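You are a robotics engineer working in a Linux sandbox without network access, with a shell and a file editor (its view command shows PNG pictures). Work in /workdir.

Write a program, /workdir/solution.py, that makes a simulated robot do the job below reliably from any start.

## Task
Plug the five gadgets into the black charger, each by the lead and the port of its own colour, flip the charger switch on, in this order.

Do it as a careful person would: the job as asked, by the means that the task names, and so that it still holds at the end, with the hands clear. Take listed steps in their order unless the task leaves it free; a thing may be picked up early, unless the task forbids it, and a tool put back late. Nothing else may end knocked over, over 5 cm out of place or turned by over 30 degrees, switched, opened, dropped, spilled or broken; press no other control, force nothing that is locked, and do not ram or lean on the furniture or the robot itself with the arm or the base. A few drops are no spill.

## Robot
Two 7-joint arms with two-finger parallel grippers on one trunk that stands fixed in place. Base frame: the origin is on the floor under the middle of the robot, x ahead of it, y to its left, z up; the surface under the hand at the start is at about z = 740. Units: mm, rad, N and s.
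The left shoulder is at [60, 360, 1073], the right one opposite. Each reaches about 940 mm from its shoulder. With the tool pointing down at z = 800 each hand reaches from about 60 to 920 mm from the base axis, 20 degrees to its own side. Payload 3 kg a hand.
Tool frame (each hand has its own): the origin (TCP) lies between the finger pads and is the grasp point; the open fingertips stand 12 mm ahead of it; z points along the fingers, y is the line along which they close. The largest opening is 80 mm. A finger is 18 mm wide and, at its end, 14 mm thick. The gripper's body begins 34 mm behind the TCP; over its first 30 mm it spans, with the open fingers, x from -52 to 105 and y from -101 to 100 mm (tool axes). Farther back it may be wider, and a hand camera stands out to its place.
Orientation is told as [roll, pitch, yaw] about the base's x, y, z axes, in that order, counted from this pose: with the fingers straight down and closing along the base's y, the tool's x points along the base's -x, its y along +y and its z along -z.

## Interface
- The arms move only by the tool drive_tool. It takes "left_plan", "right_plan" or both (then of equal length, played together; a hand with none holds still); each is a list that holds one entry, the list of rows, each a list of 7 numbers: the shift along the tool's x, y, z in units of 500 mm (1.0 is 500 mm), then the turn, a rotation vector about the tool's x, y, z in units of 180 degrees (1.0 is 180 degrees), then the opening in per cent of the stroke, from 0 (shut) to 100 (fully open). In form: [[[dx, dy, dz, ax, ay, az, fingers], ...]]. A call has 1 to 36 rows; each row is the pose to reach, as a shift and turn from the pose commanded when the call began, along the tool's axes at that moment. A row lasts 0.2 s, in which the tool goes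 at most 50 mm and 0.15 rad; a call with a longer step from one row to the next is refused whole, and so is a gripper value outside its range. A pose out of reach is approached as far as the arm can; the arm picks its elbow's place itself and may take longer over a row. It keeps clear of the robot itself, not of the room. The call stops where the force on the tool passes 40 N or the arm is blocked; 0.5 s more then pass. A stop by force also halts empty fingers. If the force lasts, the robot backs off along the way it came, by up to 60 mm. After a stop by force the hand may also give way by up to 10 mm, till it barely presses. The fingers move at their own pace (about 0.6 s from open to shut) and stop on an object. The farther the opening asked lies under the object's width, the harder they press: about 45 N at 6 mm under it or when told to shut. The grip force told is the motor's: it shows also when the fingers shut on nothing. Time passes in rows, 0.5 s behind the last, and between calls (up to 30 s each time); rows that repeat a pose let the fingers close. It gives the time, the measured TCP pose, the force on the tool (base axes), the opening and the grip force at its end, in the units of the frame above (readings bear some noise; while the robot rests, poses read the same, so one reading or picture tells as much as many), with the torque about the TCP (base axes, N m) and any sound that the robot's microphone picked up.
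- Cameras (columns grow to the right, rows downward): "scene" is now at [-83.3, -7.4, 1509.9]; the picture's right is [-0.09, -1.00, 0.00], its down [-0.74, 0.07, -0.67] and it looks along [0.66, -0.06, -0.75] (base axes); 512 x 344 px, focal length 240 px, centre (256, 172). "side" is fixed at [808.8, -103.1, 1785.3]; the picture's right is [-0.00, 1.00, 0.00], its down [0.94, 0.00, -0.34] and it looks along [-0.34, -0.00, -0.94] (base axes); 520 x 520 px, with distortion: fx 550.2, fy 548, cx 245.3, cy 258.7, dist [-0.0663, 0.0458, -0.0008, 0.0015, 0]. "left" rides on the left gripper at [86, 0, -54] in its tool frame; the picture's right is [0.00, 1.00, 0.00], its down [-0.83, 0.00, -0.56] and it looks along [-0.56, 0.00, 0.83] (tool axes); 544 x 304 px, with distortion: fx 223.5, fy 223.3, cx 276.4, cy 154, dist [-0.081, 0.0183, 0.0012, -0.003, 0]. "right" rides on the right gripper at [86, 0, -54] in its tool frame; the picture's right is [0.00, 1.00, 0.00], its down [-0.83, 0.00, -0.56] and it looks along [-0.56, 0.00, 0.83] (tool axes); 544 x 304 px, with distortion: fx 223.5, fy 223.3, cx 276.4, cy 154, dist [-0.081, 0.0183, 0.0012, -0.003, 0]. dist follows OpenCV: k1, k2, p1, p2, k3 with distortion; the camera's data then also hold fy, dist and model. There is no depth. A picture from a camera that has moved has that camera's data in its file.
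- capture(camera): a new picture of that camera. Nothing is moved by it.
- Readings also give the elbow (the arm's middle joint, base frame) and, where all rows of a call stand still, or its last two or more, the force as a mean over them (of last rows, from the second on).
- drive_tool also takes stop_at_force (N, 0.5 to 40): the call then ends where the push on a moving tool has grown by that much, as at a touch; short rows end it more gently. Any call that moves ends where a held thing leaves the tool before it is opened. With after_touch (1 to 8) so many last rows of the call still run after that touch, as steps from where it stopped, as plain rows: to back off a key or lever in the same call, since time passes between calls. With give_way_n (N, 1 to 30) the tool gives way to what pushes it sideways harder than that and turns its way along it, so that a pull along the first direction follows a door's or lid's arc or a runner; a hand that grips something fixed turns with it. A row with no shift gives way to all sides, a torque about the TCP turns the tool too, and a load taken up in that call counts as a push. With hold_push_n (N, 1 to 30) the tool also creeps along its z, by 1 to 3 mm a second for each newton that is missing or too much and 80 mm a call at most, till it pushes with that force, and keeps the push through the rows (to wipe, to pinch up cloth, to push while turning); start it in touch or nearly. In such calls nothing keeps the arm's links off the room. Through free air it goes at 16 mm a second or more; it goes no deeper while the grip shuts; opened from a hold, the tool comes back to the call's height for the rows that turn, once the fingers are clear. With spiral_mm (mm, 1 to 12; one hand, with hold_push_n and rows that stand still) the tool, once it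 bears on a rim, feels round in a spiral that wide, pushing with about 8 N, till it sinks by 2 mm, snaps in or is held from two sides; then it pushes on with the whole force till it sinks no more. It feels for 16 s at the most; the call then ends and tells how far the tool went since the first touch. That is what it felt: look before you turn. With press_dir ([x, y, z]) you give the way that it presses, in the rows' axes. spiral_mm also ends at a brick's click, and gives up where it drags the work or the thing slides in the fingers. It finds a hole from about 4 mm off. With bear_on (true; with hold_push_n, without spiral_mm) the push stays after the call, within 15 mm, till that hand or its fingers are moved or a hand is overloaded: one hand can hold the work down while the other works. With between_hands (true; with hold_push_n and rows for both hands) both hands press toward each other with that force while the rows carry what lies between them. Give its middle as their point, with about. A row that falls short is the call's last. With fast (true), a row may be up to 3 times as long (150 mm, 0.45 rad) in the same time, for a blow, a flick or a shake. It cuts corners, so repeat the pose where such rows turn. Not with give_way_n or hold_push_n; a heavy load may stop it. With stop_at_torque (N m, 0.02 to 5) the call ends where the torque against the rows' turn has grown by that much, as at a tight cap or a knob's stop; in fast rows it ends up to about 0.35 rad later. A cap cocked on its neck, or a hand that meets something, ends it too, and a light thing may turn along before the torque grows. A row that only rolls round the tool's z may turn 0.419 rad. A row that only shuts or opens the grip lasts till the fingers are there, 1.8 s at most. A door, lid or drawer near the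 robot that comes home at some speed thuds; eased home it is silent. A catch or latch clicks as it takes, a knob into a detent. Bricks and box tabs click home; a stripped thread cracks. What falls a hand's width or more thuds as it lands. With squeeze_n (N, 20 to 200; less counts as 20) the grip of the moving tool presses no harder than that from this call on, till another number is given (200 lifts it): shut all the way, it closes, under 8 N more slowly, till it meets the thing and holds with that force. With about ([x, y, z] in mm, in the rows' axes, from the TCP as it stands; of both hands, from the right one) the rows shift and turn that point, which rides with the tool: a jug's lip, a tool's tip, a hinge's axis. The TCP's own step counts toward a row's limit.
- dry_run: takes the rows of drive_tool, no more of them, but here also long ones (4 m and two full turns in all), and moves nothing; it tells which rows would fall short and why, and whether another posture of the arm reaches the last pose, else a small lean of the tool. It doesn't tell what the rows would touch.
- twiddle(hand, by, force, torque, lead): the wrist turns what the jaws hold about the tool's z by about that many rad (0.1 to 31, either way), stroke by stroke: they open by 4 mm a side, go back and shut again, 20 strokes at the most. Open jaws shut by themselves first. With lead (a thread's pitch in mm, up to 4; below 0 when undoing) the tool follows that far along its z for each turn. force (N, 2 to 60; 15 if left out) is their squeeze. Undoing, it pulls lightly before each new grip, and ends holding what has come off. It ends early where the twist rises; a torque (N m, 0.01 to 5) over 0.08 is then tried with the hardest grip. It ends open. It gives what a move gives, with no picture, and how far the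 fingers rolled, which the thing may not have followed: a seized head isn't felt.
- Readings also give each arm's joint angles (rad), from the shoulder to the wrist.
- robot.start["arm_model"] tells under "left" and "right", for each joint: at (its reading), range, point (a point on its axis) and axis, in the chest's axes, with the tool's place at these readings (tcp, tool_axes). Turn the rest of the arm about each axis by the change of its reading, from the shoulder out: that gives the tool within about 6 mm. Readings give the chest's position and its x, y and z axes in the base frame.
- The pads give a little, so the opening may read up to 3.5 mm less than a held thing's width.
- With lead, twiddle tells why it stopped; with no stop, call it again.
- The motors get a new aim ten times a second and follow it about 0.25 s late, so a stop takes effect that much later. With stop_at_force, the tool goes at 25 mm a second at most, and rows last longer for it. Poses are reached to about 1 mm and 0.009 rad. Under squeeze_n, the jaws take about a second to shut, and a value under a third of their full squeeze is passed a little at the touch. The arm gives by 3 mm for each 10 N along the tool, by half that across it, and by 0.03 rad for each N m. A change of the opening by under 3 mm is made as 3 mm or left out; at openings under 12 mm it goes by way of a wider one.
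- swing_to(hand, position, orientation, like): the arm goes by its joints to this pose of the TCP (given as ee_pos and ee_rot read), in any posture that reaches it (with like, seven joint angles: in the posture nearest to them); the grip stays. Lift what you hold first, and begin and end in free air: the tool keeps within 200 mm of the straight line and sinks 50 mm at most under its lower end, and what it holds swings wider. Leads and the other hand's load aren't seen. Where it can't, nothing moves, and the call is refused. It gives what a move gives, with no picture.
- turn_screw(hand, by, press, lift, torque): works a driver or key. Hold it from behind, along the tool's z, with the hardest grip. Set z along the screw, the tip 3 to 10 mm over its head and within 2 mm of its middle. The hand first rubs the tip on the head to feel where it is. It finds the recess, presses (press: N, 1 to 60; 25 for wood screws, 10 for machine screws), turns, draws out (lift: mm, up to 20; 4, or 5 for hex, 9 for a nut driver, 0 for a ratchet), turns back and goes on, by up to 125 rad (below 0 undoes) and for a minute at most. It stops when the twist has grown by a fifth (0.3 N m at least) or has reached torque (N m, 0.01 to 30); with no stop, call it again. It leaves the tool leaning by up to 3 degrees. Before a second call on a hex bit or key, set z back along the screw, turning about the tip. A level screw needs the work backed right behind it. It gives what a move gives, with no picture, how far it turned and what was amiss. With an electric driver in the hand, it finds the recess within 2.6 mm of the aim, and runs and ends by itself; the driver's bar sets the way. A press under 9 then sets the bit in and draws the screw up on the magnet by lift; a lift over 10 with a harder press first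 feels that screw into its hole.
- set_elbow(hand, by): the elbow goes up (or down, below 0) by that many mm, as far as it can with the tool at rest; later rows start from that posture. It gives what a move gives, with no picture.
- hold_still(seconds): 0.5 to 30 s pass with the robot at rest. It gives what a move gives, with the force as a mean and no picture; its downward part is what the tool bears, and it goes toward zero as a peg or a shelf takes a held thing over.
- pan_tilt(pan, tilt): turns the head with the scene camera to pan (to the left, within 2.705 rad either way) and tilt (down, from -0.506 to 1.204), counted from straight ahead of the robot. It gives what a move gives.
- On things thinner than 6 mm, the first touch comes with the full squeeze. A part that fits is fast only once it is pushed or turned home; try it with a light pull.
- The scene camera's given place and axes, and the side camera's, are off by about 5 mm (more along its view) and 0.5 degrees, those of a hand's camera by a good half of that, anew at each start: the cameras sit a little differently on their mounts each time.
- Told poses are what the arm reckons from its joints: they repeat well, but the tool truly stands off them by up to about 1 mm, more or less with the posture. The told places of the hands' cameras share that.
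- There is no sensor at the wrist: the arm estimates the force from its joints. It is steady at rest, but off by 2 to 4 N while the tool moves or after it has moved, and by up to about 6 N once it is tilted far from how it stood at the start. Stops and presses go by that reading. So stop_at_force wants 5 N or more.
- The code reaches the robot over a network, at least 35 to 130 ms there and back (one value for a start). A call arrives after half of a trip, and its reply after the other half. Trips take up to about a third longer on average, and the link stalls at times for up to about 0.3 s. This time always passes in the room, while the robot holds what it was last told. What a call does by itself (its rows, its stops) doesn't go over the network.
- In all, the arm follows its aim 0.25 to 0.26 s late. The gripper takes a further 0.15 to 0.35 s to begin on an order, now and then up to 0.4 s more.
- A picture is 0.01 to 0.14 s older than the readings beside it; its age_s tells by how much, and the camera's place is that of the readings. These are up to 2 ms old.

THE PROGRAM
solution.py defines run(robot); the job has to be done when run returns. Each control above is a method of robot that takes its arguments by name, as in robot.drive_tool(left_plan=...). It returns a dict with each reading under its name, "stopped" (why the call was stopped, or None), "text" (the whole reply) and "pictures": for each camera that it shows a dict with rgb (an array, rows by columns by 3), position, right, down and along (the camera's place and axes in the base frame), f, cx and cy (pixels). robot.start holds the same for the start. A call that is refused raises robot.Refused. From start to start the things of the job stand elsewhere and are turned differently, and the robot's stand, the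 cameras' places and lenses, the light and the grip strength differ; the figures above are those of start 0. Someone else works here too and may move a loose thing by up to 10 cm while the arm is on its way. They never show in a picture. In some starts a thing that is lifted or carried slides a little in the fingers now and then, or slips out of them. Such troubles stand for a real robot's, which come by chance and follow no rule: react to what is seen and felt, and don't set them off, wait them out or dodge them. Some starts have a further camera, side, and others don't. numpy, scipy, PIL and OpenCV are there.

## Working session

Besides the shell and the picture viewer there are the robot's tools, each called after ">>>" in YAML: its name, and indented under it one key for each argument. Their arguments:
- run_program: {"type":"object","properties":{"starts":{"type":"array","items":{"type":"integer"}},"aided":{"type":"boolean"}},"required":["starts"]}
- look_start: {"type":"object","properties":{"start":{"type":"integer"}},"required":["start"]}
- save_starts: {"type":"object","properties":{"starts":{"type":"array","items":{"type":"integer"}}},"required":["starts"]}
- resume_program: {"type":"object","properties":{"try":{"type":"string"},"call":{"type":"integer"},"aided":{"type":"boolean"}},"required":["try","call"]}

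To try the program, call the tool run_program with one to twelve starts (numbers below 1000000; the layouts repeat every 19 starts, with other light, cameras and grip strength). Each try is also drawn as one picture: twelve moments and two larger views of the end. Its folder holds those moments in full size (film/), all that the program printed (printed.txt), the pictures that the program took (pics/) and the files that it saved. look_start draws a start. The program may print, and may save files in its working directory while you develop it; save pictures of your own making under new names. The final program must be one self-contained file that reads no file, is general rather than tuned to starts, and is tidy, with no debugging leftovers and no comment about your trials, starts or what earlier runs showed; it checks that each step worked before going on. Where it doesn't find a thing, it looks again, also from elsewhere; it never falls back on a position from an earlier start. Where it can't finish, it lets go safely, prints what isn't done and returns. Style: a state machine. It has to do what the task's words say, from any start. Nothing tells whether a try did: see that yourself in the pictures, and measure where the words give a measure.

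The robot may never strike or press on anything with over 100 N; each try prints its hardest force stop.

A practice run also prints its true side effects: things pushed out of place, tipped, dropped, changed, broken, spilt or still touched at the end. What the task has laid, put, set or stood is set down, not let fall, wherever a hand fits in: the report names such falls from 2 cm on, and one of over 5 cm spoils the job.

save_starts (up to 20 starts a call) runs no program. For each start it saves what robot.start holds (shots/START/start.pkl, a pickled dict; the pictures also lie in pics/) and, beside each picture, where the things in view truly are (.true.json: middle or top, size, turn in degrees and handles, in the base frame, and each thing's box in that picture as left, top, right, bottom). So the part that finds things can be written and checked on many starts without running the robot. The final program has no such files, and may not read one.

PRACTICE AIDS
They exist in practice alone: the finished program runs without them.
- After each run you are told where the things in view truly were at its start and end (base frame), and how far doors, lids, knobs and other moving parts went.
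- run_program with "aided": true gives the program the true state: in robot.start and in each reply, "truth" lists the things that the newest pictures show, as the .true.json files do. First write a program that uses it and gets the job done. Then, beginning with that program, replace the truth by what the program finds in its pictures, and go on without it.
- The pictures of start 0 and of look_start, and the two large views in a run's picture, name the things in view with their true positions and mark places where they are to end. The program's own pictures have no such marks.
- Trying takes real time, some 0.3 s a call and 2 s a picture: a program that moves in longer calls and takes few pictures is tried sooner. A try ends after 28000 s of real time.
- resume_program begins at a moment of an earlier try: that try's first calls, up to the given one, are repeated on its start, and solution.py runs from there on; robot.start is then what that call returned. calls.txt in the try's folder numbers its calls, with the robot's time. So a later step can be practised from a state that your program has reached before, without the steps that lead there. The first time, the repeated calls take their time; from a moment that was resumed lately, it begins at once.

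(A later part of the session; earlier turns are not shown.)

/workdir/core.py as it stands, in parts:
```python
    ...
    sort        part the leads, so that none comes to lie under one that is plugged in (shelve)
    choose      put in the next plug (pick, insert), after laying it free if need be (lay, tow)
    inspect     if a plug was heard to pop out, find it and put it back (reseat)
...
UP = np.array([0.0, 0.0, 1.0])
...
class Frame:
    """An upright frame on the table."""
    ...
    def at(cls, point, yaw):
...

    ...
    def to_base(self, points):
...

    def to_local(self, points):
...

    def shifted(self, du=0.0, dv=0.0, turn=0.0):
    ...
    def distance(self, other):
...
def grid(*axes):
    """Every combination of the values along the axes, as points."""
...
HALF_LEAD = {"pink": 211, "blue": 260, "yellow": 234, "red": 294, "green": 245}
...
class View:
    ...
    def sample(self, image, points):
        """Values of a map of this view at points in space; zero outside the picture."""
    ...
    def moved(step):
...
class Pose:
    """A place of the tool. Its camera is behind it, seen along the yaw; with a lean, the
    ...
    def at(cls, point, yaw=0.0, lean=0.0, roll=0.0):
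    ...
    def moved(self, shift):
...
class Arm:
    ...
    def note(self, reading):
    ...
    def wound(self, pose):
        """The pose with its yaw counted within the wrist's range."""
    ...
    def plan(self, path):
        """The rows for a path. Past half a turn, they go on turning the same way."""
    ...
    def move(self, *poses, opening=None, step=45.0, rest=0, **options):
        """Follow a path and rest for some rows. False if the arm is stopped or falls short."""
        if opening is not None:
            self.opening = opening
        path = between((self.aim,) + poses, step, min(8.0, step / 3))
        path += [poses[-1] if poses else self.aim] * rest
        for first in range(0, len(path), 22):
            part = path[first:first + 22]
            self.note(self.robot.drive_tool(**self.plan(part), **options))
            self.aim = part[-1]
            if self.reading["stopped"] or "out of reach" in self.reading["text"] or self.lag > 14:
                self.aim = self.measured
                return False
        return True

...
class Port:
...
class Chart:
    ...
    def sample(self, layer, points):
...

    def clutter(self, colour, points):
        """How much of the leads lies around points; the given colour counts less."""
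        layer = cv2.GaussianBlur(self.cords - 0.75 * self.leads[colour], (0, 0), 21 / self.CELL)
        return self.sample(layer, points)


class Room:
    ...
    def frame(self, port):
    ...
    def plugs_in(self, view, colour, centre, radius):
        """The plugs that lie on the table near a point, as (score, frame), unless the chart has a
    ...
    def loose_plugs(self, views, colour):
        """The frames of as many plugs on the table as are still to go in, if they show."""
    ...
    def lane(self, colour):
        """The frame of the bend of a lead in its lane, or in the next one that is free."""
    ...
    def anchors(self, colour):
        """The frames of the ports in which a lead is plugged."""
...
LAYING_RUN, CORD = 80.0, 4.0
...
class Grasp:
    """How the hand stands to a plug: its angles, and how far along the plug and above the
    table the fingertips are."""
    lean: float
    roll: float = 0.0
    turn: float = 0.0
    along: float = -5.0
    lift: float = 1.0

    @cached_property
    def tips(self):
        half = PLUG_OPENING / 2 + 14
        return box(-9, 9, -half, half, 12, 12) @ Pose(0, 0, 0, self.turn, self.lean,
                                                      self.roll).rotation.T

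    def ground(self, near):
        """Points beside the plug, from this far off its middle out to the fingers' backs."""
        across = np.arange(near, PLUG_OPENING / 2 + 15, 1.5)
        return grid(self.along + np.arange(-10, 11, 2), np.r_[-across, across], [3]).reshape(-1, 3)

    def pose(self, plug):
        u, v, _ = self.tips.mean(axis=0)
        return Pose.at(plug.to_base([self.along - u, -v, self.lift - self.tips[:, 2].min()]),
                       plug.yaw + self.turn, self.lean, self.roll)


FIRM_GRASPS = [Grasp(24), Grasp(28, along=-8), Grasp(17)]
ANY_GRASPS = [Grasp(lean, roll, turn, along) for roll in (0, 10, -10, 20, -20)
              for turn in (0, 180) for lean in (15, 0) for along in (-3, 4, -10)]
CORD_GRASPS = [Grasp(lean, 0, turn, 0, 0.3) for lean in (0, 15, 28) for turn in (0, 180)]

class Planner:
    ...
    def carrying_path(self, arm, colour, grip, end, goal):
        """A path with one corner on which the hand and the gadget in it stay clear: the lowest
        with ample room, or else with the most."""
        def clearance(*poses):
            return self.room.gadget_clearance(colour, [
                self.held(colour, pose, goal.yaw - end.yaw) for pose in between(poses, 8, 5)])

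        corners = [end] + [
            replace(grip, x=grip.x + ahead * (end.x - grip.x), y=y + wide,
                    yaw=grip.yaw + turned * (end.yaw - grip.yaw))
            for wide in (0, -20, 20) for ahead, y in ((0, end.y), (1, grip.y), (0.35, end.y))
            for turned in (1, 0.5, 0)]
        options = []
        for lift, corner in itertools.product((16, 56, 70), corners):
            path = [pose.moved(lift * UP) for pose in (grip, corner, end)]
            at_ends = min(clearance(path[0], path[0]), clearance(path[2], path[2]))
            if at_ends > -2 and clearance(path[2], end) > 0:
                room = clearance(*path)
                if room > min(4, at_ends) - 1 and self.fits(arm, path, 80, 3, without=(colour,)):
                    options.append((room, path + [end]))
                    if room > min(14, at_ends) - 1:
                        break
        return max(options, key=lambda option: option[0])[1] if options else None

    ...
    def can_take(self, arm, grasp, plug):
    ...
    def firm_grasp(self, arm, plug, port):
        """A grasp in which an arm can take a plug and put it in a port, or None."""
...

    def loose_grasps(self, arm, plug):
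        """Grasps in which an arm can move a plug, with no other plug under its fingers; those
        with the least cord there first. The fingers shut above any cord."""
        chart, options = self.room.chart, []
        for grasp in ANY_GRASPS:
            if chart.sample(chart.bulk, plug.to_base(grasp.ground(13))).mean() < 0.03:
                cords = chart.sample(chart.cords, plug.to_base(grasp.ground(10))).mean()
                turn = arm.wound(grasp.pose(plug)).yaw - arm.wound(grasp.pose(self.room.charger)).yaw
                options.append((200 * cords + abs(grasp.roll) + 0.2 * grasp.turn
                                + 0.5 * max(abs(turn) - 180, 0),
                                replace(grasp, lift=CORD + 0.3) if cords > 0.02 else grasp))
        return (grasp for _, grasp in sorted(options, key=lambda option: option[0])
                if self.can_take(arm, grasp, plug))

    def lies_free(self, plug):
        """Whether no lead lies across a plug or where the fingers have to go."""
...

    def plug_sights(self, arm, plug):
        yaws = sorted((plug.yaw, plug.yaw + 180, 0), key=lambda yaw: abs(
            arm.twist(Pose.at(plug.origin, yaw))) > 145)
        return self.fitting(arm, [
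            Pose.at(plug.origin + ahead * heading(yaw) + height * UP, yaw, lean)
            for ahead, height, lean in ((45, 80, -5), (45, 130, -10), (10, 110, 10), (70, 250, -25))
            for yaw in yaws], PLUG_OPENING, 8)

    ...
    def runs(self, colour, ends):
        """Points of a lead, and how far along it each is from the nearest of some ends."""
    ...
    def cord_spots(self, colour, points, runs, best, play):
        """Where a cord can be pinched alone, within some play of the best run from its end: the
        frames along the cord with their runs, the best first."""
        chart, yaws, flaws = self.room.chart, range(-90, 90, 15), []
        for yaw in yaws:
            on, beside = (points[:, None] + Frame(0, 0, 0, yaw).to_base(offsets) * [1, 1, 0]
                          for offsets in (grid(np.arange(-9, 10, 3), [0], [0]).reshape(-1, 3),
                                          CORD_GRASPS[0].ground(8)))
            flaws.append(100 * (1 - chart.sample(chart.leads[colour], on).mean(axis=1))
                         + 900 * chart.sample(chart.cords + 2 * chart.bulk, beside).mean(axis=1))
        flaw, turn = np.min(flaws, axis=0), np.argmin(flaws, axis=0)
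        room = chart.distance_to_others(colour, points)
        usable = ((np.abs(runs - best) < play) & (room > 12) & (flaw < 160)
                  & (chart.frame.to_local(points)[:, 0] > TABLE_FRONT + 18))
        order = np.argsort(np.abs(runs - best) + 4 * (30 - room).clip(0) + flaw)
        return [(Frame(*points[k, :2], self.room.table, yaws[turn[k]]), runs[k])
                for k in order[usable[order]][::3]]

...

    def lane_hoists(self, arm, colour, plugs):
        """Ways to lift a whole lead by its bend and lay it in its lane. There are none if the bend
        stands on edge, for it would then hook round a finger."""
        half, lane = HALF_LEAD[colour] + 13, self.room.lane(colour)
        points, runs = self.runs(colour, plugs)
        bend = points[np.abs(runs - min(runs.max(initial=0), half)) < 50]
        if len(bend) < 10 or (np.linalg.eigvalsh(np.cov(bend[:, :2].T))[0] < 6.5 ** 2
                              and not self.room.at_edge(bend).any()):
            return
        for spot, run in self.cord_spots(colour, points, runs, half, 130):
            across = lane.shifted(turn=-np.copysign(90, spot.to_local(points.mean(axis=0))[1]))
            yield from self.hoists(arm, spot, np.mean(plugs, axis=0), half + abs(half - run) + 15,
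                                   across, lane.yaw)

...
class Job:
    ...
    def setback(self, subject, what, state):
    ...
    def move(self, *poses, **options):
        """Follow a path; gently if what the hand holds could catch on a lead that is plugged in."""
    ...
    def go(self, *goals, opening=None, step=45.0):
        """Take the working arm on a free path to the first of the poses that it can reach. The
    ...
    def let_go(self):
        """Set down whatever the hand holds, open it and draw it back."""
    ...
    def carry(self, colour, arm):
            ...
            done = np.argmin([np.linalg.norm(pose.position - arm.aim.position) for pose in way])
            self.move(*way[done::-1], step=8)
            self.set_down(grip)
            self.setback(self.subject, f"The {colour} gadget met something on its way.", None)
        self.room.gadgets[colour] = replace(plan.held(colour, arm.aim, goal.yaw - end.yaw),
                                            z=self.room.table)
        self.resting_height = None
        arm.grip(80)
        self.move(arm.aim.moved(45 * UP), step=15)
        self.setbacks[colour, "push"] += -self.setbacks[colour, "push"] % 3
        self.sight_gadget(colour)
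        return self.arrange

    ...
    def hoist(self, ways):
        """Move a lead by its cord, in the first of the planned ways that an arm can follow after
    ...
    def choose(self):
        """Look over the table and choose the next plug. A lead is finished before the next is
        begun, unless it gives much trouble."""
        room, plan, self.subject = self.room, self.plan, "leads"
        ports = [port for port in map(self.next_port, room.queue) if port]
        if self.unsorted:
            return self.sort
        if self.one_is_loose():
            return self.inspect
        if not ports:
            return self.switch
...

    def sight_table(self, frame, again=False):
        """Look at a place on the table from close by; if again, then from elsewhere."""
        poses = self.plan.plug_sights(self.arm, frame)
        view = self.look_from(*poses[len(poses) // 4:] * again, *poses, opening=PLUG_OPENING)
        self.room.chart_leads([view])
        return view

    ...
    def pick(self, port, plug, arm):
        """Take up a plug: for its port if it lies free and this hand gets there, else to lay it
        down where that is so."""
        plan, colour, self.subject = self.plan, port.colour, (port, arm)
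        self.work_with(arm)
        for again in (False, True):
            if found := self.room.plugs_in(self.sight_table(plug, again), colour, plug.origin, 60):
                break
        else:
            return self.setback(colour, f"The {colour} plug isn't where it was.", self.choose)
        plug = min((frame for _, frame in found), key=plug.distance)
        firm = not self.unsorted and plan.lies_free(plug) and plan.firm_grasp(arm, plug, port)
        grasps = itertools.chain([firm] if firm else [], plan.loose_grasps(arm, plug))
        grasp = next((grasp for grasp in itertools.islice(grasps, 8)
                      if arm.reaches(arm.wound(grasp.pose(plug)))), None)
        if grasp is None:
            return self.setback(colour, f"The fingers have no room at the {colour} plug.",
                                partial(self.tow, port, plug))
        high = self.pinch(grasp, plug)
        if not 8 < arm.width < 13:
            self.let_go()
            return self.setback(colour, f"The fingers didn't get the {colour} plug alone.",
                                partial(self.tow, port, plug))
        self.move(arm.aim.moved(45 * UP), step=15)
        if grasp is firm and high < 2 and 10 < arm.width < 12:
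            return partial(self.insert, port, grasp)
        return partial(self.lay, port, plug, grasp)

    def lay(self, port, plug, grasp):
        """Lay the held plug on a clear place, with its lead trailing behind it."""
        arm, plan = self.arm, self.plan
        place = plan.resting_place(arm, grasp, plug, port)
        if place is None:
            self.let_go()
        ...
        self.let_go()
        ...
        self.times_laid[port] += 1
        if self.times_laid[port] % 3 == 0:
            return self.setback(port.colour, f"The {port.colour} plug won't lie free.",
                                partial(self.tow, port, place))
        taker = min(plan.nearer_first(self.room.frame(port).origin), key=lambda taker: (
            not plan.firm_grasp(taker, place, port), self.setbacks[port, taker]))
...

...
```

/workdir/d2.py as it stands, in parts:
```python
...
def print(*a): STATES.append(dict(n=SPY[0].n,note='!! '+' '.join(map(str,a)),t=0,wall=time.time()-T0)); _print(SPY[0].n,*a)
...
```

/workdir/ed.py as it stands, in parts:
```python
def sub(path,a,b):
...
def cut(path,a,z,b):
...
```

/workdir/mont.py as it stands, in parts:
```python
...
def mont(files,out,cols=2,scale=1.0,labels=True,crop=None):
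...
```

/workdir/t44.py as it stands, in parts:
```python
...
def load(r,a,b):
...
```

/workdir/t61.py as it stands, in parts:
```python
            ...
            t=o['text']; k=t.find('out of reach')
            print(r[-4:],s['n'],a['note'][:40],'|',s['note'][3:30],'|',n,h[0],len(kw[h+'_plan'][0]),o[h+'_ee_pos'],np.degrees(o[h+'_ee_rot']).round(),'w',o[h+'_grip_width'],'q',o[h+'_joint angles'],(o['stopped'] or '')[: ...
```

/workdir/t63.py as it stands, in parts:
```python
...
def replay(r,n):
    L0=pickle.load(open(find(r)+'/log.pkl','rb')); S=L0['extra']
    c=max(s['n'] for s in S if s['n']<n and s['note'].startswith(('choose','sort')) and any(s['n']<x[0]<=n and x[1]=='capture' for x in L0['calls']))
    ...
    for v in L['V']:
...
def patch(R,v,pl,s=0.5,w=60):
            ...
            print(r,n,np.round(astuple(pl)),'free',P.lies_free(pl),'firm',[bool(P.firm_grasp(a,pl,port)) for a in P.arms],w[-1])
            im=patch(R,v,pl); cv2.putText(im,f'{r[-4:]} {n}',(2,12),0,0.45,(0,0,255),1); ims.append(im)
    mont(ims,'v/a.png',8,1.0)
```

View /workdir/v/a.png

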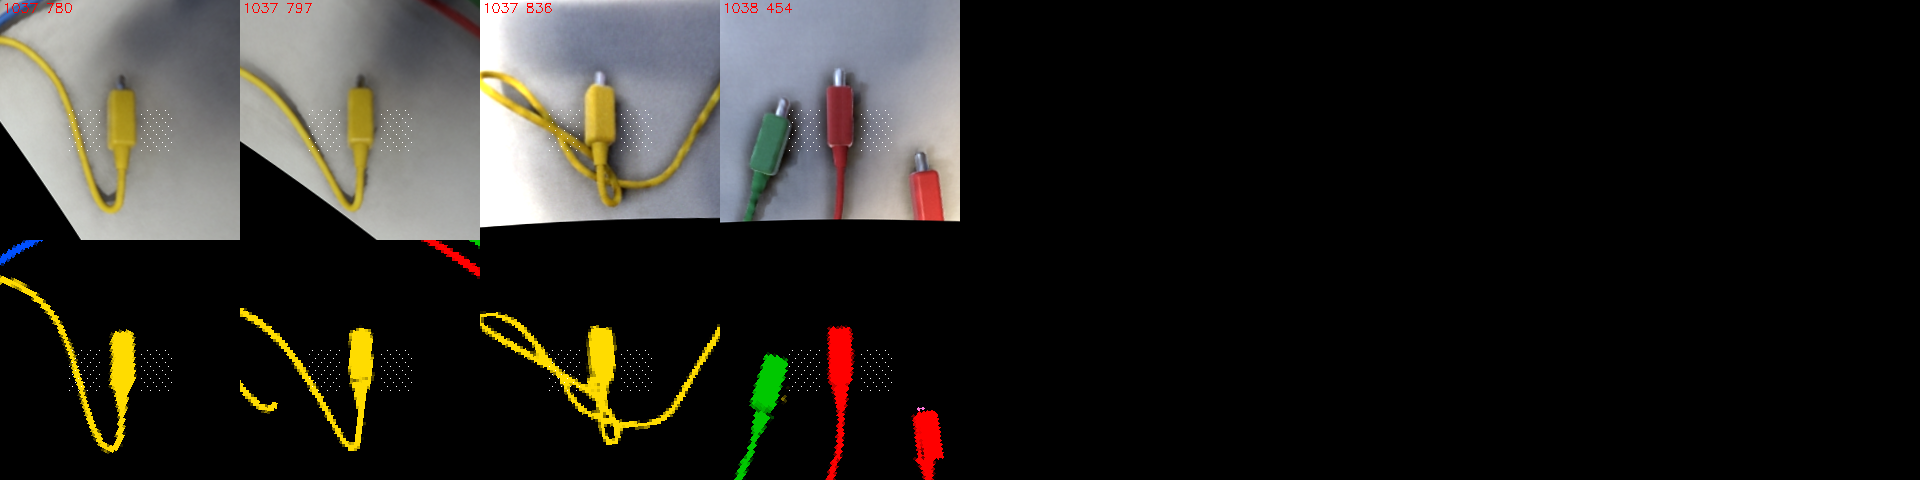

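```bash
cd /workdir && cat > t64.py <<'E'
from t63 import *
ims=[]
for d in sorted(sum([glob.glob(f'runs/{r}*') for r in sys.argv[2:]],[])):
    L0=pickle.load(open(d+'/log.pkl','rb')); S=L0['extra']; r=d[5:]
    for s in [s for s in S if s['note'].startswith('!!') and sys.argv[1] in s['note']][:2]:
        n=max(c[0] for c in L0['calls'] if c[1]=='capture' and c[0]<=s['n'])
        L,R,P=replay(r,n); v=L['V'][-1]; w=v.note.split(); port=Port(w[2],'charger' in v.note)
        x,y,_,yaw=map(int,re.findall(r'-?\d+',v.note)); f=R.plugs_in(v,port.colour,np.array([x,y,740]),60)
        pl=min((q for _,q in f),key=Frame(x,y,740,yaw).distance) if f else Frame(x,y,740,yaw)
        h=w[-1]; o=[(c[3][h+'_ee_pos'][2],c[3][h+'_grip_width'],np.degrees(c[3][h+'_ee_rot']).round().tolist()) for c in L0['calls'] if c[1]=='drive_tool' and n<c[0]<=s['n']]
        print(r,n,np.round([*R.charger.to_local(pl.origin)[:2],pl.yaw]),'free',P.lies_free(pl),'firm',[bool(P.firm_grasp(a,pl,port)) for a in P.arms],h,[q[:2] for q in o[-5:]],o and o[-1][2])
        im=patch(R,v,pl); cv2.putText(im,f'{r[-4:]} {n}',(2,12),0,0.45,(0,0,255),1); ims.append(im)
mont(ims,'v/a.png',8,1.0)
E
sed -i '1a import glob' t64.py; timeout 550 python t64.py alone 022; cat hook.py | head -70
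```

```text
022_start1028 481 [-92. 394.  68.] free True firm [False, True] right [(762.1, 24.0), (763.1, 24.2), (764.1, 0.0), (763.1, 24.0), (803.3, 24.0)] [-20.0, -15.0, 68.0]
022_start1037 442 [-33. 374.  25.] free True firm [False, False] left [(762.0, 24.1), (762.4, 24.1), (763.1, 0.0), (763.1, 24.1), (803.4, 24.1)] [-20.0, -15.0, 25.0]
022_start1037 479 [-70. 353. -28.] free True firm [True, False] left [(808.3, 23.7), (806.1, 23.7), (770.0, 23.7), (764.5, 23.7), (805.6, 23.7)] [0.0, -24.0, -28.0]
022_start1038 454 [-38. 428.  37.] free True firm [False, False] left [(809.2, 24.5), (773.0, 24.5), (770.3, 24.5), (813.5, 24.5)] [-10.0, -15.0, 38.0]
022_start1039 597 [-164.  356.  100.] free False firm [False, False] left [(755.5, 24.5), (755.5, 15.1), (755.5, 15.1), (755.5, 24.1), (798.2, 24.1)] [-0.0, -15.0, 100.0]
022_start1039 743 [-220. -260.  -41.] free True firm [False, True] right [(755.7, 23.9), (755.8, 15.5), (755.8, 15.5), (755.8, 24.5), (797.3, 24.5)] [-0.0, -24.0, -41.0]
022_start1043 414 [-92. 378. -10.] free False firm [True, False] left [(807.1, 24.5), (804.2, 24.5), (769.0, 24.5), (766.4, 24.5), (809.1, 24.5)] [-0.0, -15.0, -10.0]


import pickle, time
LOG = []
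_look = Arm.look
def look(self):
    v = _look(self)
    P = self.robot.last_picture
    LOG.append(dict(hand=self.hand, n=self.robot.n, tool=v.tool, opening=v.opening, mount=self.camera.mount.copy(), t=self.reading['t'],
                    pic={k: x for k, x in P.items() if k != 'rgb'}, png=cv2.imencode('.png', P['rgb'])[1].tobytes(), note=NOTE[0]))
    return v
NOTE = ['']
Arm.look = look
class Spy:
    def __init__(s, r):
        s.r = r; s.n = 0; s.start = r.start; s.Refused = r.Refused; s.calls = []
    def __getattr__(s, name):
        f = getattr(s.r, name)
        def g(**kw):
            s.n += 1
            out = f(**kw)
            if name == 'capture': s.last_picture = out['pictures'][kw['camera']]
            s.calls.append((s.n, name, kw, {k: x for k, x in out.items() if k != 'pictures'}))
            return out
        return g
def dump(spy, extra=None):
    pickle.dump(dict(views=LOG, calls=spy.calls, start={k: x for k, x in spy.start.items() if k != 'pictures'},
                     pics={h: spy.start['pictures'][h] for h in HANDS}, extra=extra), open('log.pkl', 'wb'))
```

View /workdir/v/a.png

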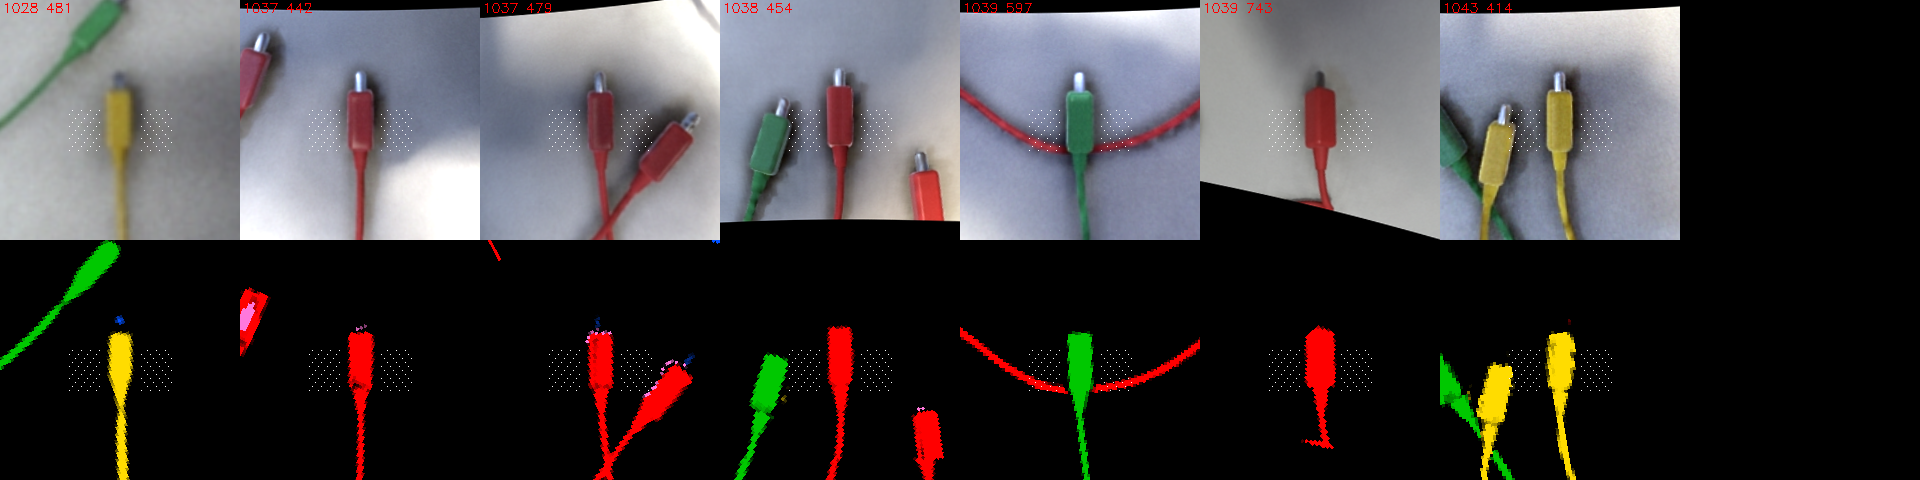

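```bash
cd /workdir && python tl.py 022_start1037 430 510;  python tl.py c 022_start1037 452 474 | cut -c1-150; python tl.py c 022_start1037 222 236 | cut -c1-170; python vw.py 022_start1037 453-480 4 0.75; cat src/f_arm.py
```

```text
438 pick redC [684,323,25] left | 452 !! The fingers didn't get red plug alone. | 452 tow redC [681,324,25] | 475 pick redC [647,299,-22] left | 486 !! The fingers didn't get red plug alone. | 486 tow redC [645,302,-28] | 507 pick redC [587,-86,-74] left wall 3992
452 l 4 [657.1, 334.6, 803.4] [-20.  -14.8  24.8] F [1.4, 0.8, -0.9] w 24.1 
454 l 22 [583.5, 299.5, 814.7] [  -6.3   -1.  -106.1] F [0.2, 0.3, 0.2] w 24.1 
455 l 11 [574.1, 284.4, 820.0] [  -0.2    4.9 -165.1] F [1.5, -0.4, 2.0] w 24.1 
456 cap
459 l 22 [600.1, 291.2, 803.9] [-0.2  0.6 -7.3] F [2.6, 0.2, 0.7] w 24.1 
460 l 5 [610.5, 291.9, 801.8] [ 0.   0.1 15. ] F [0.3, 0.8, -0.9] w 24.1 
461 l 3 [610.2, 292.2, 766.7] [ 0.   0.1 15. ] F [1.6, 0.4, 1.0] w 24.1 
462 l 14 [610.7, 292.1, 752.3] [ 0.  0. 15.] F [-2.4, -1.2, 7.0] w 24.1 
463 l 1 [610.7, 292.1, 752.3] [ 0.   0.1 15. ] F [0.9, -1.4, 0.1] w 24.1 
464 l 6 [610.7, 292.1, 752.3] [ 0.   0.1 15. ] F [0.7, -1.5, 0.1] w 1.5 
465 l 22 [623.4, 29.0, 896.5] [  0.3  -0.2 -30.3] F [0.9, 0.5, 0.8] w 1.5 
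466 l 11 [611.6, -121.7, 896.5] [  0.1   0.  -54.9] F [0.8, 0.3, 0.6] w 1.5 
467 l 13 [549.6, -32.1, 766.5] [  0.1   0.  -54.9] F [0.0, 0.3, 0.4] w 1.5 
468 l 6 [549.6, -32.0, 767.4] [  0.1   0.  -54.9] F [0.4, -1.0, 0.4] w 79.9 
469 l 3 [549.2, -32.2, 812.8] [  0.1  -0.1 -54.9] F [0.1, 0.3, -0.2] w 79.9 
471 l 15 [610.0, -44.4, 1030.3] [-0.2 26.9 -0.1] F [-1.4, -0.4, -1.4] w 79.9 
472 cap
474 l 10 [609.8, 265.2, 1030.1] [ 0.  26.9  0. ] F [-0.1, -0.1, 1.3] w 79.9 
224 r 15 [619.9, -275.6, 805.1] [ -0.3 -27.9  60. ] F [1.1, 1.2, 0.5] w 23.7 
225 r 3 [620.2, -275.4, 769.7] [ -0.2 -27.9  60.5] F [1.3, 0.4, 0.1] w 23.7 
226 r 14 [620.6, -275.8, 755.0] [ -0.1 -27.9  60.4] F [-1.1, 0.0, 8.4] w 24.1 
227 r 1 [620.5, -275.7, 755.0] [ -0.1 -27.9  60.4] F [0.6, 0.2, 1.2] w 24.1 
228 r 6 [620.5, -275.7, 755.0] [ -0.1 -27.9  60.4] F [0.8, 0.3, 0.5] w 1.5 
229 r 22 [579.9, -53.3, 1079.8] [  0.1 -28.   53.1] F [0.9, 1.4, -1.2] w 1.1 
230 r 17 [611.8, -129.8, 1079.2] [  0.  -28.  -41.7] F [1.5, 0.4, 1.2] w 1.1 
231 r 22 [444.9, -309.7, 886.1] [  0.  -28.  -41.7] F [0.8, 1.1, 1.6] w 1.1 
232 r 9 [439.6, -315.6, 877.3] [ -0.3 -27.6 -41.5] F [0.1, 0.6, 0.7] w 1.1 
233 r 22 [439.9, -315.7, 871.3] [ -1.  -27.  -41.2] F [1.6, 0.2, 1.4] w 1.1 
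234 r 6 [439.8, -315.7, 871.4] [ -1.  -27.  -41.2] F [1.4, 0.0, 1.5] w 24.1 
235 r 3 [425.1, -302.4, 911.6] [ -1.  -27.  -41.2] F [0.3, -0.1, 1.2] w 24.1 
4


# --------------------------------------------------------------------------- arms

FINGERS_DOWN = np.diag([-1.0, 1.0, -1.0])
SHOULDER, UPPER_ARM, FOREARM, REACH = np.array([60.0, 360.0, 1073.0]), 326.6, 392.8, 716.0
PLAIN_POSTURE = [0.0, 0.3, 0.0, 1.8, 0.0, 1.1, 0.0]


@dataclass(frozen=True)
class Pose:
    """A place of the tool. Its camera is behind it, seen along the yaw; with a lean, the
    fingers point forward as well as down, and with a roll to the left."""
    x: float
    y: float
    z: float
    yaw: float = 0.0
    lean: float = 0.0
    roll: float = 0.0

    @classmethod
    def at(cls, point, yaw=0.0, lean=0.0, roll=0.0):
        return cls(*map(float, point), float(yaw), float(lean), float(roll))

    @cached_property
    def position(self):
        return np.array([self.x, self.y, self.z])

    @cached_property
    def rotation(self):
        return Rotation.from_euler("ZYX", [self.yaw, -self.lean, self.roll],
                                   degrees=True).as_matrix() @ FINGERS_DOWN

    def moved(self, shift):
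        return Pose.at(self.position + shift, self.yaw, self.lean, self.roll)

    def at_least(self, height):
        return replace(self, z=max(self.z, height))


def between(poses, step, turn):
    """Poses along a path, at most a step and a turn apart, without the first."""
    path = []
    for start, end in zip(poses, poses[1:]):
        first, change = np.array(astuple(start)), np.subtract(astuple(end), astuple(start))
        count = int(np.ceil(max(np.linalg.norm(change[:3]) / step,
                                np.abs(change[3:]).sum() / turn, 1e-6)))
        path += [Pose(*(first + change * (k + 1) / count)) for k in range(count)]
    return path


@lru_cache
def hand_points(opening):
    """The hand's surface in the tool frame: first the fingers, then all the rest."""
    fingers = np.vstack([np.vstack([corners, (corners[:8] + corners[8:]) / 2])
                         for corners in finger_solids(opening)])
    camera = [(x, y, z) for y in (-14, 0, 14) for x, z in (
        (96, -47), (77, -60), (108, -66), (89, -79), (86, -53), (102, -56), (70, -71), (70, -85),
        (55, -77), (55, -91), (40, -83), (40, -97))]
    return fingers, np.vstack([surface((-21, 21, -101, 101, -100, -34)), camera,
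                               surface((-31, 31, -96, 96, -165, -100), 16),
                               surface((-52, -30, -18, 18, -81, -45))])


class Arm:
    """One arm, moved to poses in the base frame. What is heard meanwhile is counted in sounds."""

    def __init__(self, robot, hand, sounds):
        self.robot, self.hand = robot, hand
        self.side = 1 if hand == "left" else -1
        self.shoulder = SHOULDER * [1, self.side, 1]
        self.reading, self.sounds = robot.start, sounds
        self.aim = Pose(0, 0, 0)
        self.aim = self.measured
        self.opening = self.width
        self.camera = Camera(robot.start["pictures"][hand], self.aim)

    def note(self, reading):
        self.reading = reading
        self.sounds.update((reading.get("heard") or "").replace(",", " ").split())

    def read(self, name):
        return np.array(self.reading[f"{self.hand}_{name}"], float)

    @property
    def measured(self):
        roll, pitch, yaw = np.degrees(self.read("ee_rot"))
        return Pose.at(self.read("ee_pos"), self.aim.yaw + wrap(yaw - self.aim.yaw), -pitch, roll)

    @property
    def width(self):
        return float(self.read("grip_width"))

    @property
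    def force(self):
        return self.read("contact_force")

    def middle_yaw(self, pose):
        """The yaw at which the wrist is in the middle of its range, at the place of a pose."""
        return np.degrees(np.arctan2(pose.y - self.shoulder[1], pose.x - self.shoulder[0])) - 45 * self.side

    def twist(self, pose):
        return wrap(pose.yaw - self.middle_yaw(pose))

    def wound(self, pose):
        """The pose with its yaw counted within the wrist's range."""
        return replace(pose, yaw=self.middle_yaw(pose) + self.twist(pose))

    def wrist(self, pose):
        axis = pose.rotation[:, 2]
        flange = pose.position - 207 * axis
        inward = self.shoulder - flange
        inward -= axis * (inward @ axis)
        return flange + 88 * inward / np.linalg.norm(inward)

    def stretch(self, pose):
        return np.linalg.norm(self.wrist(pose) - self.shoulder) / REACH

    def strain(self, pose):
        """How near a pose is to the end of the arm's or the wrist's range; over 1 is beyond."""
        return max(self.stretch(pose), abs(self.twist(pose)) / 158)

    def bend(self, pose):
        """How far the tool is bent in from the line of the forearm, with the elbow up."""
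        line = self.wrist(pose) - self.shoulder
        length = np.linalg.norm(line)
        cosine = (length ** 2 + FOREARM ** 2 - UPPER_ARM ** 2) / (2 * length * FOREARM)
        return np.degrees(np.arccos(line @ pose.rotation[:, 2] / length) - np.arccos(min(cosine, 1)))

    @property
    def elbow_aside(self):
        """How far the elbow is from the upright plane through the shoulder and the wrist."""
        normal = np.cross(UP, self.wrist(self.aim) - self.shoulder)
        return abs((self.read("elbow") - self.shoulder) @ normal) / np.linalg.norm(normal)

    def raise_elbow(self, by):
        self.note(self.robot.set_elbow(hand=self.hand, by=by))

    @property
    def contortion(self):
        """The largest turn of the joints that roll the arm about its length, in rad."""
        return np.abs(self.read("joint angles")[[0, 2, 4]]).max()

    def swing_to(self, pose):
        """Go to a pose by the joints, ending in the plain posture."""
        self.note(self.robot.swing_to(
            hand=self.hand, position=pose.position.tolist(), like=PLAIN_POSTURE,
            orientation=np.radians([pose.roll, -pose.lean, pose.yaw]).tolist()))
        self.aim = pose
        self.reckon()

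    def balls(self, pose, opening, fingers=True):
        """Centres and radii of balls that outline the hand, the wrist and the forearm."""
        tips, rest = hand_points(round(opening))
        points = (np.vstack([tips, rest]) if fingers else rest) @ pose.rotation.T + pose.position
        wrist = self.wrist(pose)
        forearm = self.shoulder + 250 * UP - wrist
        thick = ([pose.position - back * pose.rotation[:, 2] for back in (140, 175, 210)]
                 + [wrist + length * forearm / np.linalg.norm(forearm) for length in (0, 60, 130)])
        return np.vstack([points, thick]), np.r_[np.zeros(len(points)), 50, 55, 55, 70, 70, 70]

    def plan(self, path):
        """The rows for a path. Past half a turn, they go on turning the same way."""
        axes, turn, rows = self.aim.rotation, np.zeros(3), []
        for pose in path:
            short = Rotation.from_matrix(axes.T @ pose.rotation).as_rotvec() / np.pi
            long = short * (1 - 2 / max(np.linalg.norm(short), 1e-6))
            turn = short if np.linalg.norm(short - turn) <= np.linalg.norm(long - turn) else long
            rows.append(np.r_[(pose.position - self.aim.position) @ axes / 500, turn,
                              np.clip(self.opening / 0.8, 0, 100)].tolist())
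        return {f"{self.hand}_plan": [rows]}

    def reaches(self, *poses):
        """Whether the arm could follow a path from where it is."""
        path = between((self.aim,) + poses, 250, 40)
        try:
            return "fall short" not in self.robot.dry_run(**self.plan(path))["text"]
        except self.robot.Refused:
            return False

    def move(self, *poses, opening=None, step=45.0, rest=0, **options):
        """Follow a path and rest for some rows. False if the arm is stopped or falls short."""
        if opening is not None:
            self.opening = opening
        path = between((self.aim,) + poses, step, min(8.0, step / 3))
        path += [poses[-1] if poses else self.aim] * rest
        for first in range(0, len(path), 22):
            part = path[first:first + 22]
            self.note(self.robot.drive_tool(**self.plan(part), **options))
            self.aim = part[-1]
            if self.reading["stopped"] or "out of reach" in self.reading["text"] or self.lag > 14:
                self.aim = self.measured
                return False
        return True

    @property
    def lag(self):
        return float(np.linalg.norm(self.aim.position - self.measured.position))

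    def reckon(self):
        """At rest in free air, correct the aim on record by the measured pose."""
        share = 1.0 if self.lag > 1.5 else 0.4
        self.aim = Pose(*np.average([astuple(self.aim), astuple(self.measured)], axis=0,
                                    weights=[1 - share, share]))

    def press(self, start, direction, lead, limit):
        """Push along the line from a pose, never aiming more than a lead ahead of the tool, till
        it gets no farther or passes a limit. Returns how far along the line it is."""
        before, depth = -np.inf, (self.measured.position - start.position) @ direction
        while before + 0.3 < depth < limit:
            self.move(start.moved((depth + lead) * direction), step=2, rest=1)
            before, depth = depth, (self.measured.position - start.position) @ direction
        return float(depth)

    def grip(self, opening, **options):
        """Open or shut the fingers and wait for them."""
        self.move(opening=opening, rest=6, **options)

    def look(self):
        picture = self.robot.capture(camera=self.hand)["pictures"][self.hand]
        return View(self.camera, picture, self.width)
```

View /workdir/v/a.png

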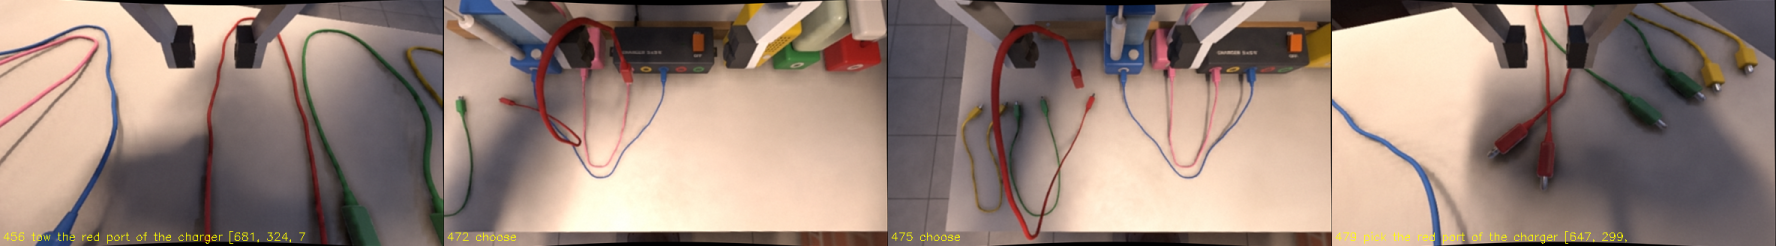

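```bash
cd /workdir && cat ed.py mk.sh; grep -n "def shifted" -A8 src/b_geom.py; sed -n '/def shelve/,/def hoist/p' src/i_job.py; grep -n "ground(" src/*.py
```

```text
def sub(path,a,b):
    s=open(path).read(); assert s.count(a)==1,(path,a[:80],s.count(a)); open(path,'w').write(s.replace(a,b))
def cut(path,a,z,b):
    s=open(path).read(); assert s.count(a)==1,(path,a,s.count(a)); i=s.index(a); j=s.index(z,i+len(a)) if z else len(s); open(path,'w').write(s[:i]+b+s[j:])
A,B,C,D,E,F,G,H,I=['src/'+n+'.py' for n in 'a_head b_geom c_shapes d_view e_fit f_arm g_room h_plan i_job'.split()]
#!/bin/bash
# mk.sh [stop condition]: dev build with logging
cd /workdir; ./build.sh
python - "$1" <<'P'
import sys
s=open('d2.py').read().replace('#HOOK',open('hook.py').read()).replace('#STOP',sys.argv[1] or 'False')
open('solution.py','w').write(open('core.py').read()+s)
P
python -c "import ast;ast.parse(open('solution.py').read())"
54:    def shifted(self, du=0.0, dv=0.0, turn=0.0):
55-        return Frame.at(self.to_base([du, dv, 0.0]), self.yaw + turn)
56-
57-    def distance(self, other):
58-        return float(np.hypot(self.x - other.x, self.y - other.y))
59-
60-
61-
62-def grid(*axes):
    def shelve(self, colour, plugs):
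        """Lift a lead by its bend and lay it in its lane. Where the bend can't be taken, first
        draw one end aside."""
        plan, port, self.subject = self.plan, self.next_port(colour), (colour, "lane")
        self.times_laid[colour] += 1
        if plugs and self.hoist(partial(plan.lane_hoists, colour=colour,
                                        plugs=[plug.origin for plug in plugs])):
            self.room.enqueue(colour)
            return self.sort
        for plug in sorted(plugs, key=lambda plug: plug.x + 100 * (not plan.lies_free(plug))):
            if any(plan.loose_grasps(self.arm, plug)) and plan.plug_sights(self.arm, plug):
                return partial(self.pick, port, plug, self.arm)
        return partial(self.tow, port, plugs[0] if plugs else None)

    def hoist(self, ways):
src/h_plan.py:28:    def ground(self, near):
src/h_plan.py:215:            if chart.sample(chart.bulk, plug.to_base(grasp.ground(13))).mean() < 0.03:
src/h_plan.py:216:                cords = chart.sample(chart.cords, plug.to_base(grasp.ground(10))).mean()
src/h_plan.py:231:        return not (covered(FIRM_GRASPS[0].ground(10.5)) or all(
src/h_plan.py:309:                                          CORD_GRASPS[0].ground(8)))
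```

```bash
cd /workdir && cat > e7.py <<'E'
from ed import *
cut(H,'    """How the hand stands to a plug','    @cached_property\n    def tips','''    """How the hand stands to a plug: its angles, and how far along the plug and above the
    table the fingertips are. Fingers that come down askew turn the plug as they shut."""
    lean: float
    roll: float = 0.0
    turn: float = 0.0
    along: float = -5.0
    lift: float = 1.0
    skew: float = 0.0

''')
cut(H,'    def ground(self, near):','FIRM_GRASPS = ','''    def ground(self, near, far=27):
        """Points under the fingers, within these distances from the plug's middle line."""
        across = np.arange(near, far, 1.5)
        return Frame(self.along, 0, 0, self.skew).to_base(
            grid(np.arange(-10, 11, 2), np.r_[-across, across], [3]).reshape(-1, 3))

    def pose(self, plug):
        (u, v, _), spot = self.tips.mean(axis=0), plug.shifted(self.along, turn=self.skew)
        return Pose.at(spot.to_base([-u, -v, self.lift - self.tips[:, 2].min()]),
                       spot.yaw + self.turn, self.lean, self.roll)


''')
cut(H,'ANY_GRASPS = ','CORD_GRASPS = ','''ANY_GRASPS = [Grasp(lean, roll, turn, along, skew=skew) for skew in (0, 20, -20)
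              for roll in (0, 10, -10) for turn in (0, 180) for lean in (15, 0, 28) for along in (-3, 4, -10)]
''')
cut(H,'    def loose_grasps','    def plug_sights','''    def has_room(self, grasp, plug):
        """Whether the fingers come down clear of other plugs."""
        chart = self.room.chart
        return chart.sample(chart.bulk, plug.to_base(grasp.ground(13, 31))).mean() < 0.01

    def loose_grasps(self, arm, plug):
        """Grasps in which an arm can move a plug; those with the least cord under the fingers
        first. The fingers shut above any cord."""
        chart, options = self.room.chart, []
        for grasp in filter(partial(self.has_room, plug=plug), ANY_GRASPS):
            cords = chart.sample(chart.cords, plug.to_base(grasp.ground(10))).mean()
            turn = arm.wound(grasp.pose(plug)).yaw - arm.wound(grasp.pose(self.room.charger)).yaw
            options.append((200 * cords + 2 * abs(grasp.roll) + 0.7 * abs(grasp.skew)
                            + 0.2 * grasp.turn + 0.5 * max(abs(turn) - 180, 0),
                            replace(grasp, lift=CORD + 0.3) if cords > 0.02 else grasp))
        return (grasp for _, grasp in sorted(options, key=lambda option: option[0])
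                if self.can_take(arm, grasp, plug))

    def lies_free(self, plug):
        """Whether no lead lies across a plug or where the fingers have to go."""
        chart = self.room.chart

        def covered(points):
            return np.sum(chart.sample(chart.cords, plug.to_base(points)) > 0.5) > 2

        return self.has_room(FIRM_GRASPS[0], plug) and not (covered(FIRM_GRASPS[0].ground(10.5)) or all(
            covered(grid(np.arange(-20, 27, 1.5), (10.5 * side, 12 * side), [3])) for side in (-1, 1)))

''')
sub(H,'''        frames along the cord with their runs, the best first."""''','''        frames along the cord with their runs, the best first. They keep well away from leads that
        are plugged in, for those may run on unseen beneath it."""''')
sub(H,'''        usable = ((np.abs(runs - best) < play) & (room > 12) & (flaw < 160)
''','''        usable = ((np.abs(runs - best) < play) & (flaw < 160) & (room > (26 if self.room.plugged else 12))
''')
sub(H,'4 * (30 - room).clip(0)','4 * (35 - room).clip(0)')
cut(H,'    def lane_hoists','        points, runs = self.runs(colour, plugs)','''    def middle_lanes(self, colour):
        """Lanes in which a lead has its plugs on clear ground before the charger, the best first."""
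        charger, length = self.room.charger, HALF_LEAD[colour] - 15
        places = grid(np.arange(-230, -169, 15), np.arange(-90, 81, 15), [0]).reshape(-1, 3)
        costs = (8000 * self.room.chart.clutter(colour, charger.to_base(places), 33)
                 + np.linalg.norm(places - [-185, -20, 0], axis=1))
        return [charger.shifted(u, v, -np.degrees(np.arccos((u + 295) / length))).shifted(-length)
                for u, v, _ in places[np.argsort(costs)[:12:4]]]

    def lane_hoists(self, arm, colour, plugs, lanes):
        """Ways to lift a whole lead by its bend and lay it in a lane. There are none if the bend
        stands on edge, for it would then hook round a finger."""
        half, plugs = HALF_LEAD[colour] + 13, [plug.origin for plug in plugs]
''')
sub(H,'''        for spot, run in self.cord_spots(colour, points, runs, half, 130):''','''        for (spot, run), lane in itertools.product(self.cord_spots(colour, points, runs, half, 130), lanes):''')
sub(G,'def clutter(self, colour, points):','def clutter(self, colour, points, spread=21):')
sub(G,'(0, 0), 21 / self.CELL)','(0, 0), spread / self.CELL)')
sub(I,'''        if plugs and self.hoist(partial(plan.lane_hoists, colour=colour,
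                                        plugs=[plug.origin for plug in plugs])):''','''        if plugs and self.hoist(partial(plan.lane_hoists, colour=colour, plugs=plugs,
                                        lanes=[self.room.lane(colour)])):''')
sub(I,'''        options = []
        for plug in plugs:
            cost = 45 * (not plan.lies_free(plug)) + 3 * plug.shifted(-80).distance(room.frame(port))
''','''        if (not room.anchors(colour) and self.times_laid[colour, "middle"] < 2
                and all(room.charger.to_local(plug.origin)[1] > 200 for plug in plugs)):
            return partial(self.fetch, colour, plugs)
        options = []
        for plug in plugs:
            cost = (45 * (not plan.lies_free(plug)) + plug.shifted(-80).distance(room.frame(port))
                    + 150 * any(plug.to_local(other.origin)[1] > 10 for other in plugs))
''')
sub(I,'''        """Look over the table and choose the next plug. A lead is finished before the next is
        begun, unless it gives much trouble."""''','''        """Look over the table and choose the next plug; of two, the left one for the left port.
        A lead is finished before the next is begun, unless it gives much trouble."""''')
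sub(I,'''    def sight_table(self''','''    def fetch(self, colour, plugs):
        """Bring a lead from the left to the middle. From there neither plug has to be carried
        over the other's cord, which would twist it."""
        self.subject = colour
        self.times_laid[colour, "middle"] += 1
        self.hoist(partial(self.plan.lane_hoists, colour=colour, plugs=plugs,
                           lanes=self.plan.middle_lanes(colour)))
        return self.choose

    def sight_table(self''')
cut(I,'        firm = not self.unsorted and plan.lies_free','        grasps = itertools.chain','''        free = plan.lies_free(plug)
        firm = not self.unsorted and free and plan.firm_grasp(arm, plug, port)
        if self.times_laid[port] > (4 if firm else 2):
            del self.times_laid[port]
            return self.setback(colour, f"The {colour} plug won't lie free.", partial(self.tow, port, plug))
''')
cut(I,'        if not 8 < arm.width < 13:','        self.move(arm.aim.moved(45 * UP), step=15)\n        if grasp is firm','''        if not 8 < arm.width < (17 if free else 13):
            self.let_go()
            return self.setback(colour, f"The fingers didn't get the {colour} plug alone.",
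                                partial(self.tow, port, plug) if self.setbacks[colour] % 2 else self.choose)
''')
sub(I,'return partial(self.lay, port, plug, grasp)','return partial(self.lay, port, plug, replace(grasp, skew=0))')
cut(I,'        if self.times_laid[port] % 3 == 0:','        taker = min(','')
sub(A,'''    choose      put in the next plug (pick, insert), after laying it free if need be (lay, tow)''','''    choose      bring the next lead to the middle (fetch) and put its plugs in (pick, insert),
                after laying them free if need be (lay, tow)''')
E
python e7.py && ./mk.sh "" && cat > t65.py <<'E'
from t48 import *
ims=[]
for r,a,b,c in (('022_start1037',432,438,'red'),('022_start1037',601,608,'green'),('022_start1037',707,716,'yellow'),('022_start1038',440,448,'red')):
    L,R,P=load(r,a,b); pl=R.loose_plugs(L['V'],c); lanes=P.middle_lanes(c)
    print(r,c,len(pl),[np.round([*R.charger.to_local(l.shifted(HALF_LEAD[c]-15).origin)[:2],l.yaw]).tolist() for l in lanes])
    import time; t=time.time(); w=next(P.lane_hoists(P.arms[0],c,pl,lanes),None); print(time.time()-t, w and (w[0],np.round(astuple(w[1])),[np.round(astuple(p)).tolist() for p in w[2]]))
    for p in pl: t=time.time(); print(next(P.loose_grasps(P.arms[0],p),None),P.lies_free(p),round(time.time()-t,2))
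E
timeout 500 python t65.py
```

```text
022_start1037 red 2 [[-185.0, -30.0, -67.0], [-185.0, -45.0, -67.0], [-170.0, -30.0, -63.0]]
0.18484234809875488 (Grasp(lean=0, roll=0, turn=0, along=0, lift=0.3, skew=0.0), array([405., 292., 740., -75.]), [[428.0, 297.0, 879.0, -75.0, 0.0, 0.0], [511.0, 315.0, 1011.0, -75.0, 0.0, 0.0], [654.0, 346.0, 1118.0, -75.0, 0.0, 0.0], [549.0, -127.0, 1118.0, -157.0, 0.0, 0.0], [474.0, 47.0, 1011.0, -157.0, 0.0, 0.0], [431.0, 148.0, 879.0, -157.0, 0.0, 0.0], [419.0, 176.0, 767.0, -157.0, 0.0, 0.0]])
Grasp(lean=15, roll=0, turn=0, along=-3, lift=1.0, skew=-20) True 0.08
Grasp(lean=15, roll=0, turn=0, along=-3, lift=1.0, skew=0) True 0.04
022_start1037 green 2 [[-200.0, -30.0, -66.0], [-185.0, -45.0, -61.0], [-215.0, -45.0, -70.0]]
0.16156244277954102 (Grasp(lean=0, roll=0, turn=0, along=0, lift=0.3, skew=0.0), array([405., 405., 740., -90.]), [[424.0, 407.0, 860.0, -90.0, 0.0, 0.0], [492.0, 415.0, 973.0, -90.0, 0.0, 0.0], [608.0, 429.0, 1072.0, -90.0, 0.0, 0.0], [536.0, -129.0, 1072.0, -156.0, 0.0, 0.0], [469.0, 19.0, 973.0, -156.0, 0.0, 0.0], [430.0, 105.0, 860.0, -156.0, 0.0, 0.0], [419.0, 130.0, 767.0, -156.0, 0.0, 0.0]])
Grasp(lean=15, roll=0, turn=0, along=-3, lift=1.0, skew=0) True 0.04
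Grasp(lean=15, roll=0, turn=0, along=-3, lift=1.0, skew=0) True 0.05
022_start1037 yellow 2 [[-185.0, -30.0, -60.0], [-200.0, -45.0, -64.0], [-215.0, -45.0, -69.0]]
0.1714186668395996 (Grasp(lean=0, roll=0, turn=0, along=0, lift=0.3, skew=0.0), array([414., 511., 740., -90.]), [[432.0, 512.0, 854.0, -90.0, 0.0, 0.0], [495.0, 517.0, 962.0, -90.0, 0.0, 0.0], [604.0, 526.0, 1059.0, -90.0, 0.0, 0.0], [555.0, -125.0, 1059.0, -150.0, 0.0, 0.0], [477.0, 9.0, 962.0, -150.0, 0.0, 0.0], [431.0, 87.0, 854.0, -150.0, 0.0, 0.0], [419.0, 109.0, 767.0, -150.0, 0.0, 0.0]])
Grasp(lean=15, roll=0, turn=0, along=-3, lift=1.0, skew=0) True 0.04
Grasp(lean=15, roll=0, turn=0, along=-10, lift=1.0, skew=0) True 0.05
022_start1038 red 2 [[-185.0, -30.0, -67.0], [-185.0, -45.0, -67.0], [-215.0, -15.0, -73.0]]
0.1805281639099121 (Grasp(lean=0, roll=0, turn=0, along=0, lift=0.3, skew=0.0), array([355., 450., 740., -90.]), [[378.0, 455.0, 879.0, -90.0, 0.0, 0.0], [459.0, 471.0, 1010.0, -90.0, 0.0, 0.0], [599.0, 498.0, 1116.0, -90.0, 0.0, 0.0], [499.0, 25.0, 1116.0, -157.0, 0.0, 0.0], [425.0, 198.0, 1010.0, -157.0, 0.0, 0.0], [382.0, 299.0, 879.0, -157.0, 0.0, 0.0], [370.0, 327.0, 767.0, -157.0, 0.0, 0.0]])
Grasp(lean=28, roll=0, turn=0, along=4, lift=1.0, skew=-20) False 0.02
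Grasp(lean=15, roll=0, turn=0, along=-10, lift=1.0, skew=-20) True 0.08
```

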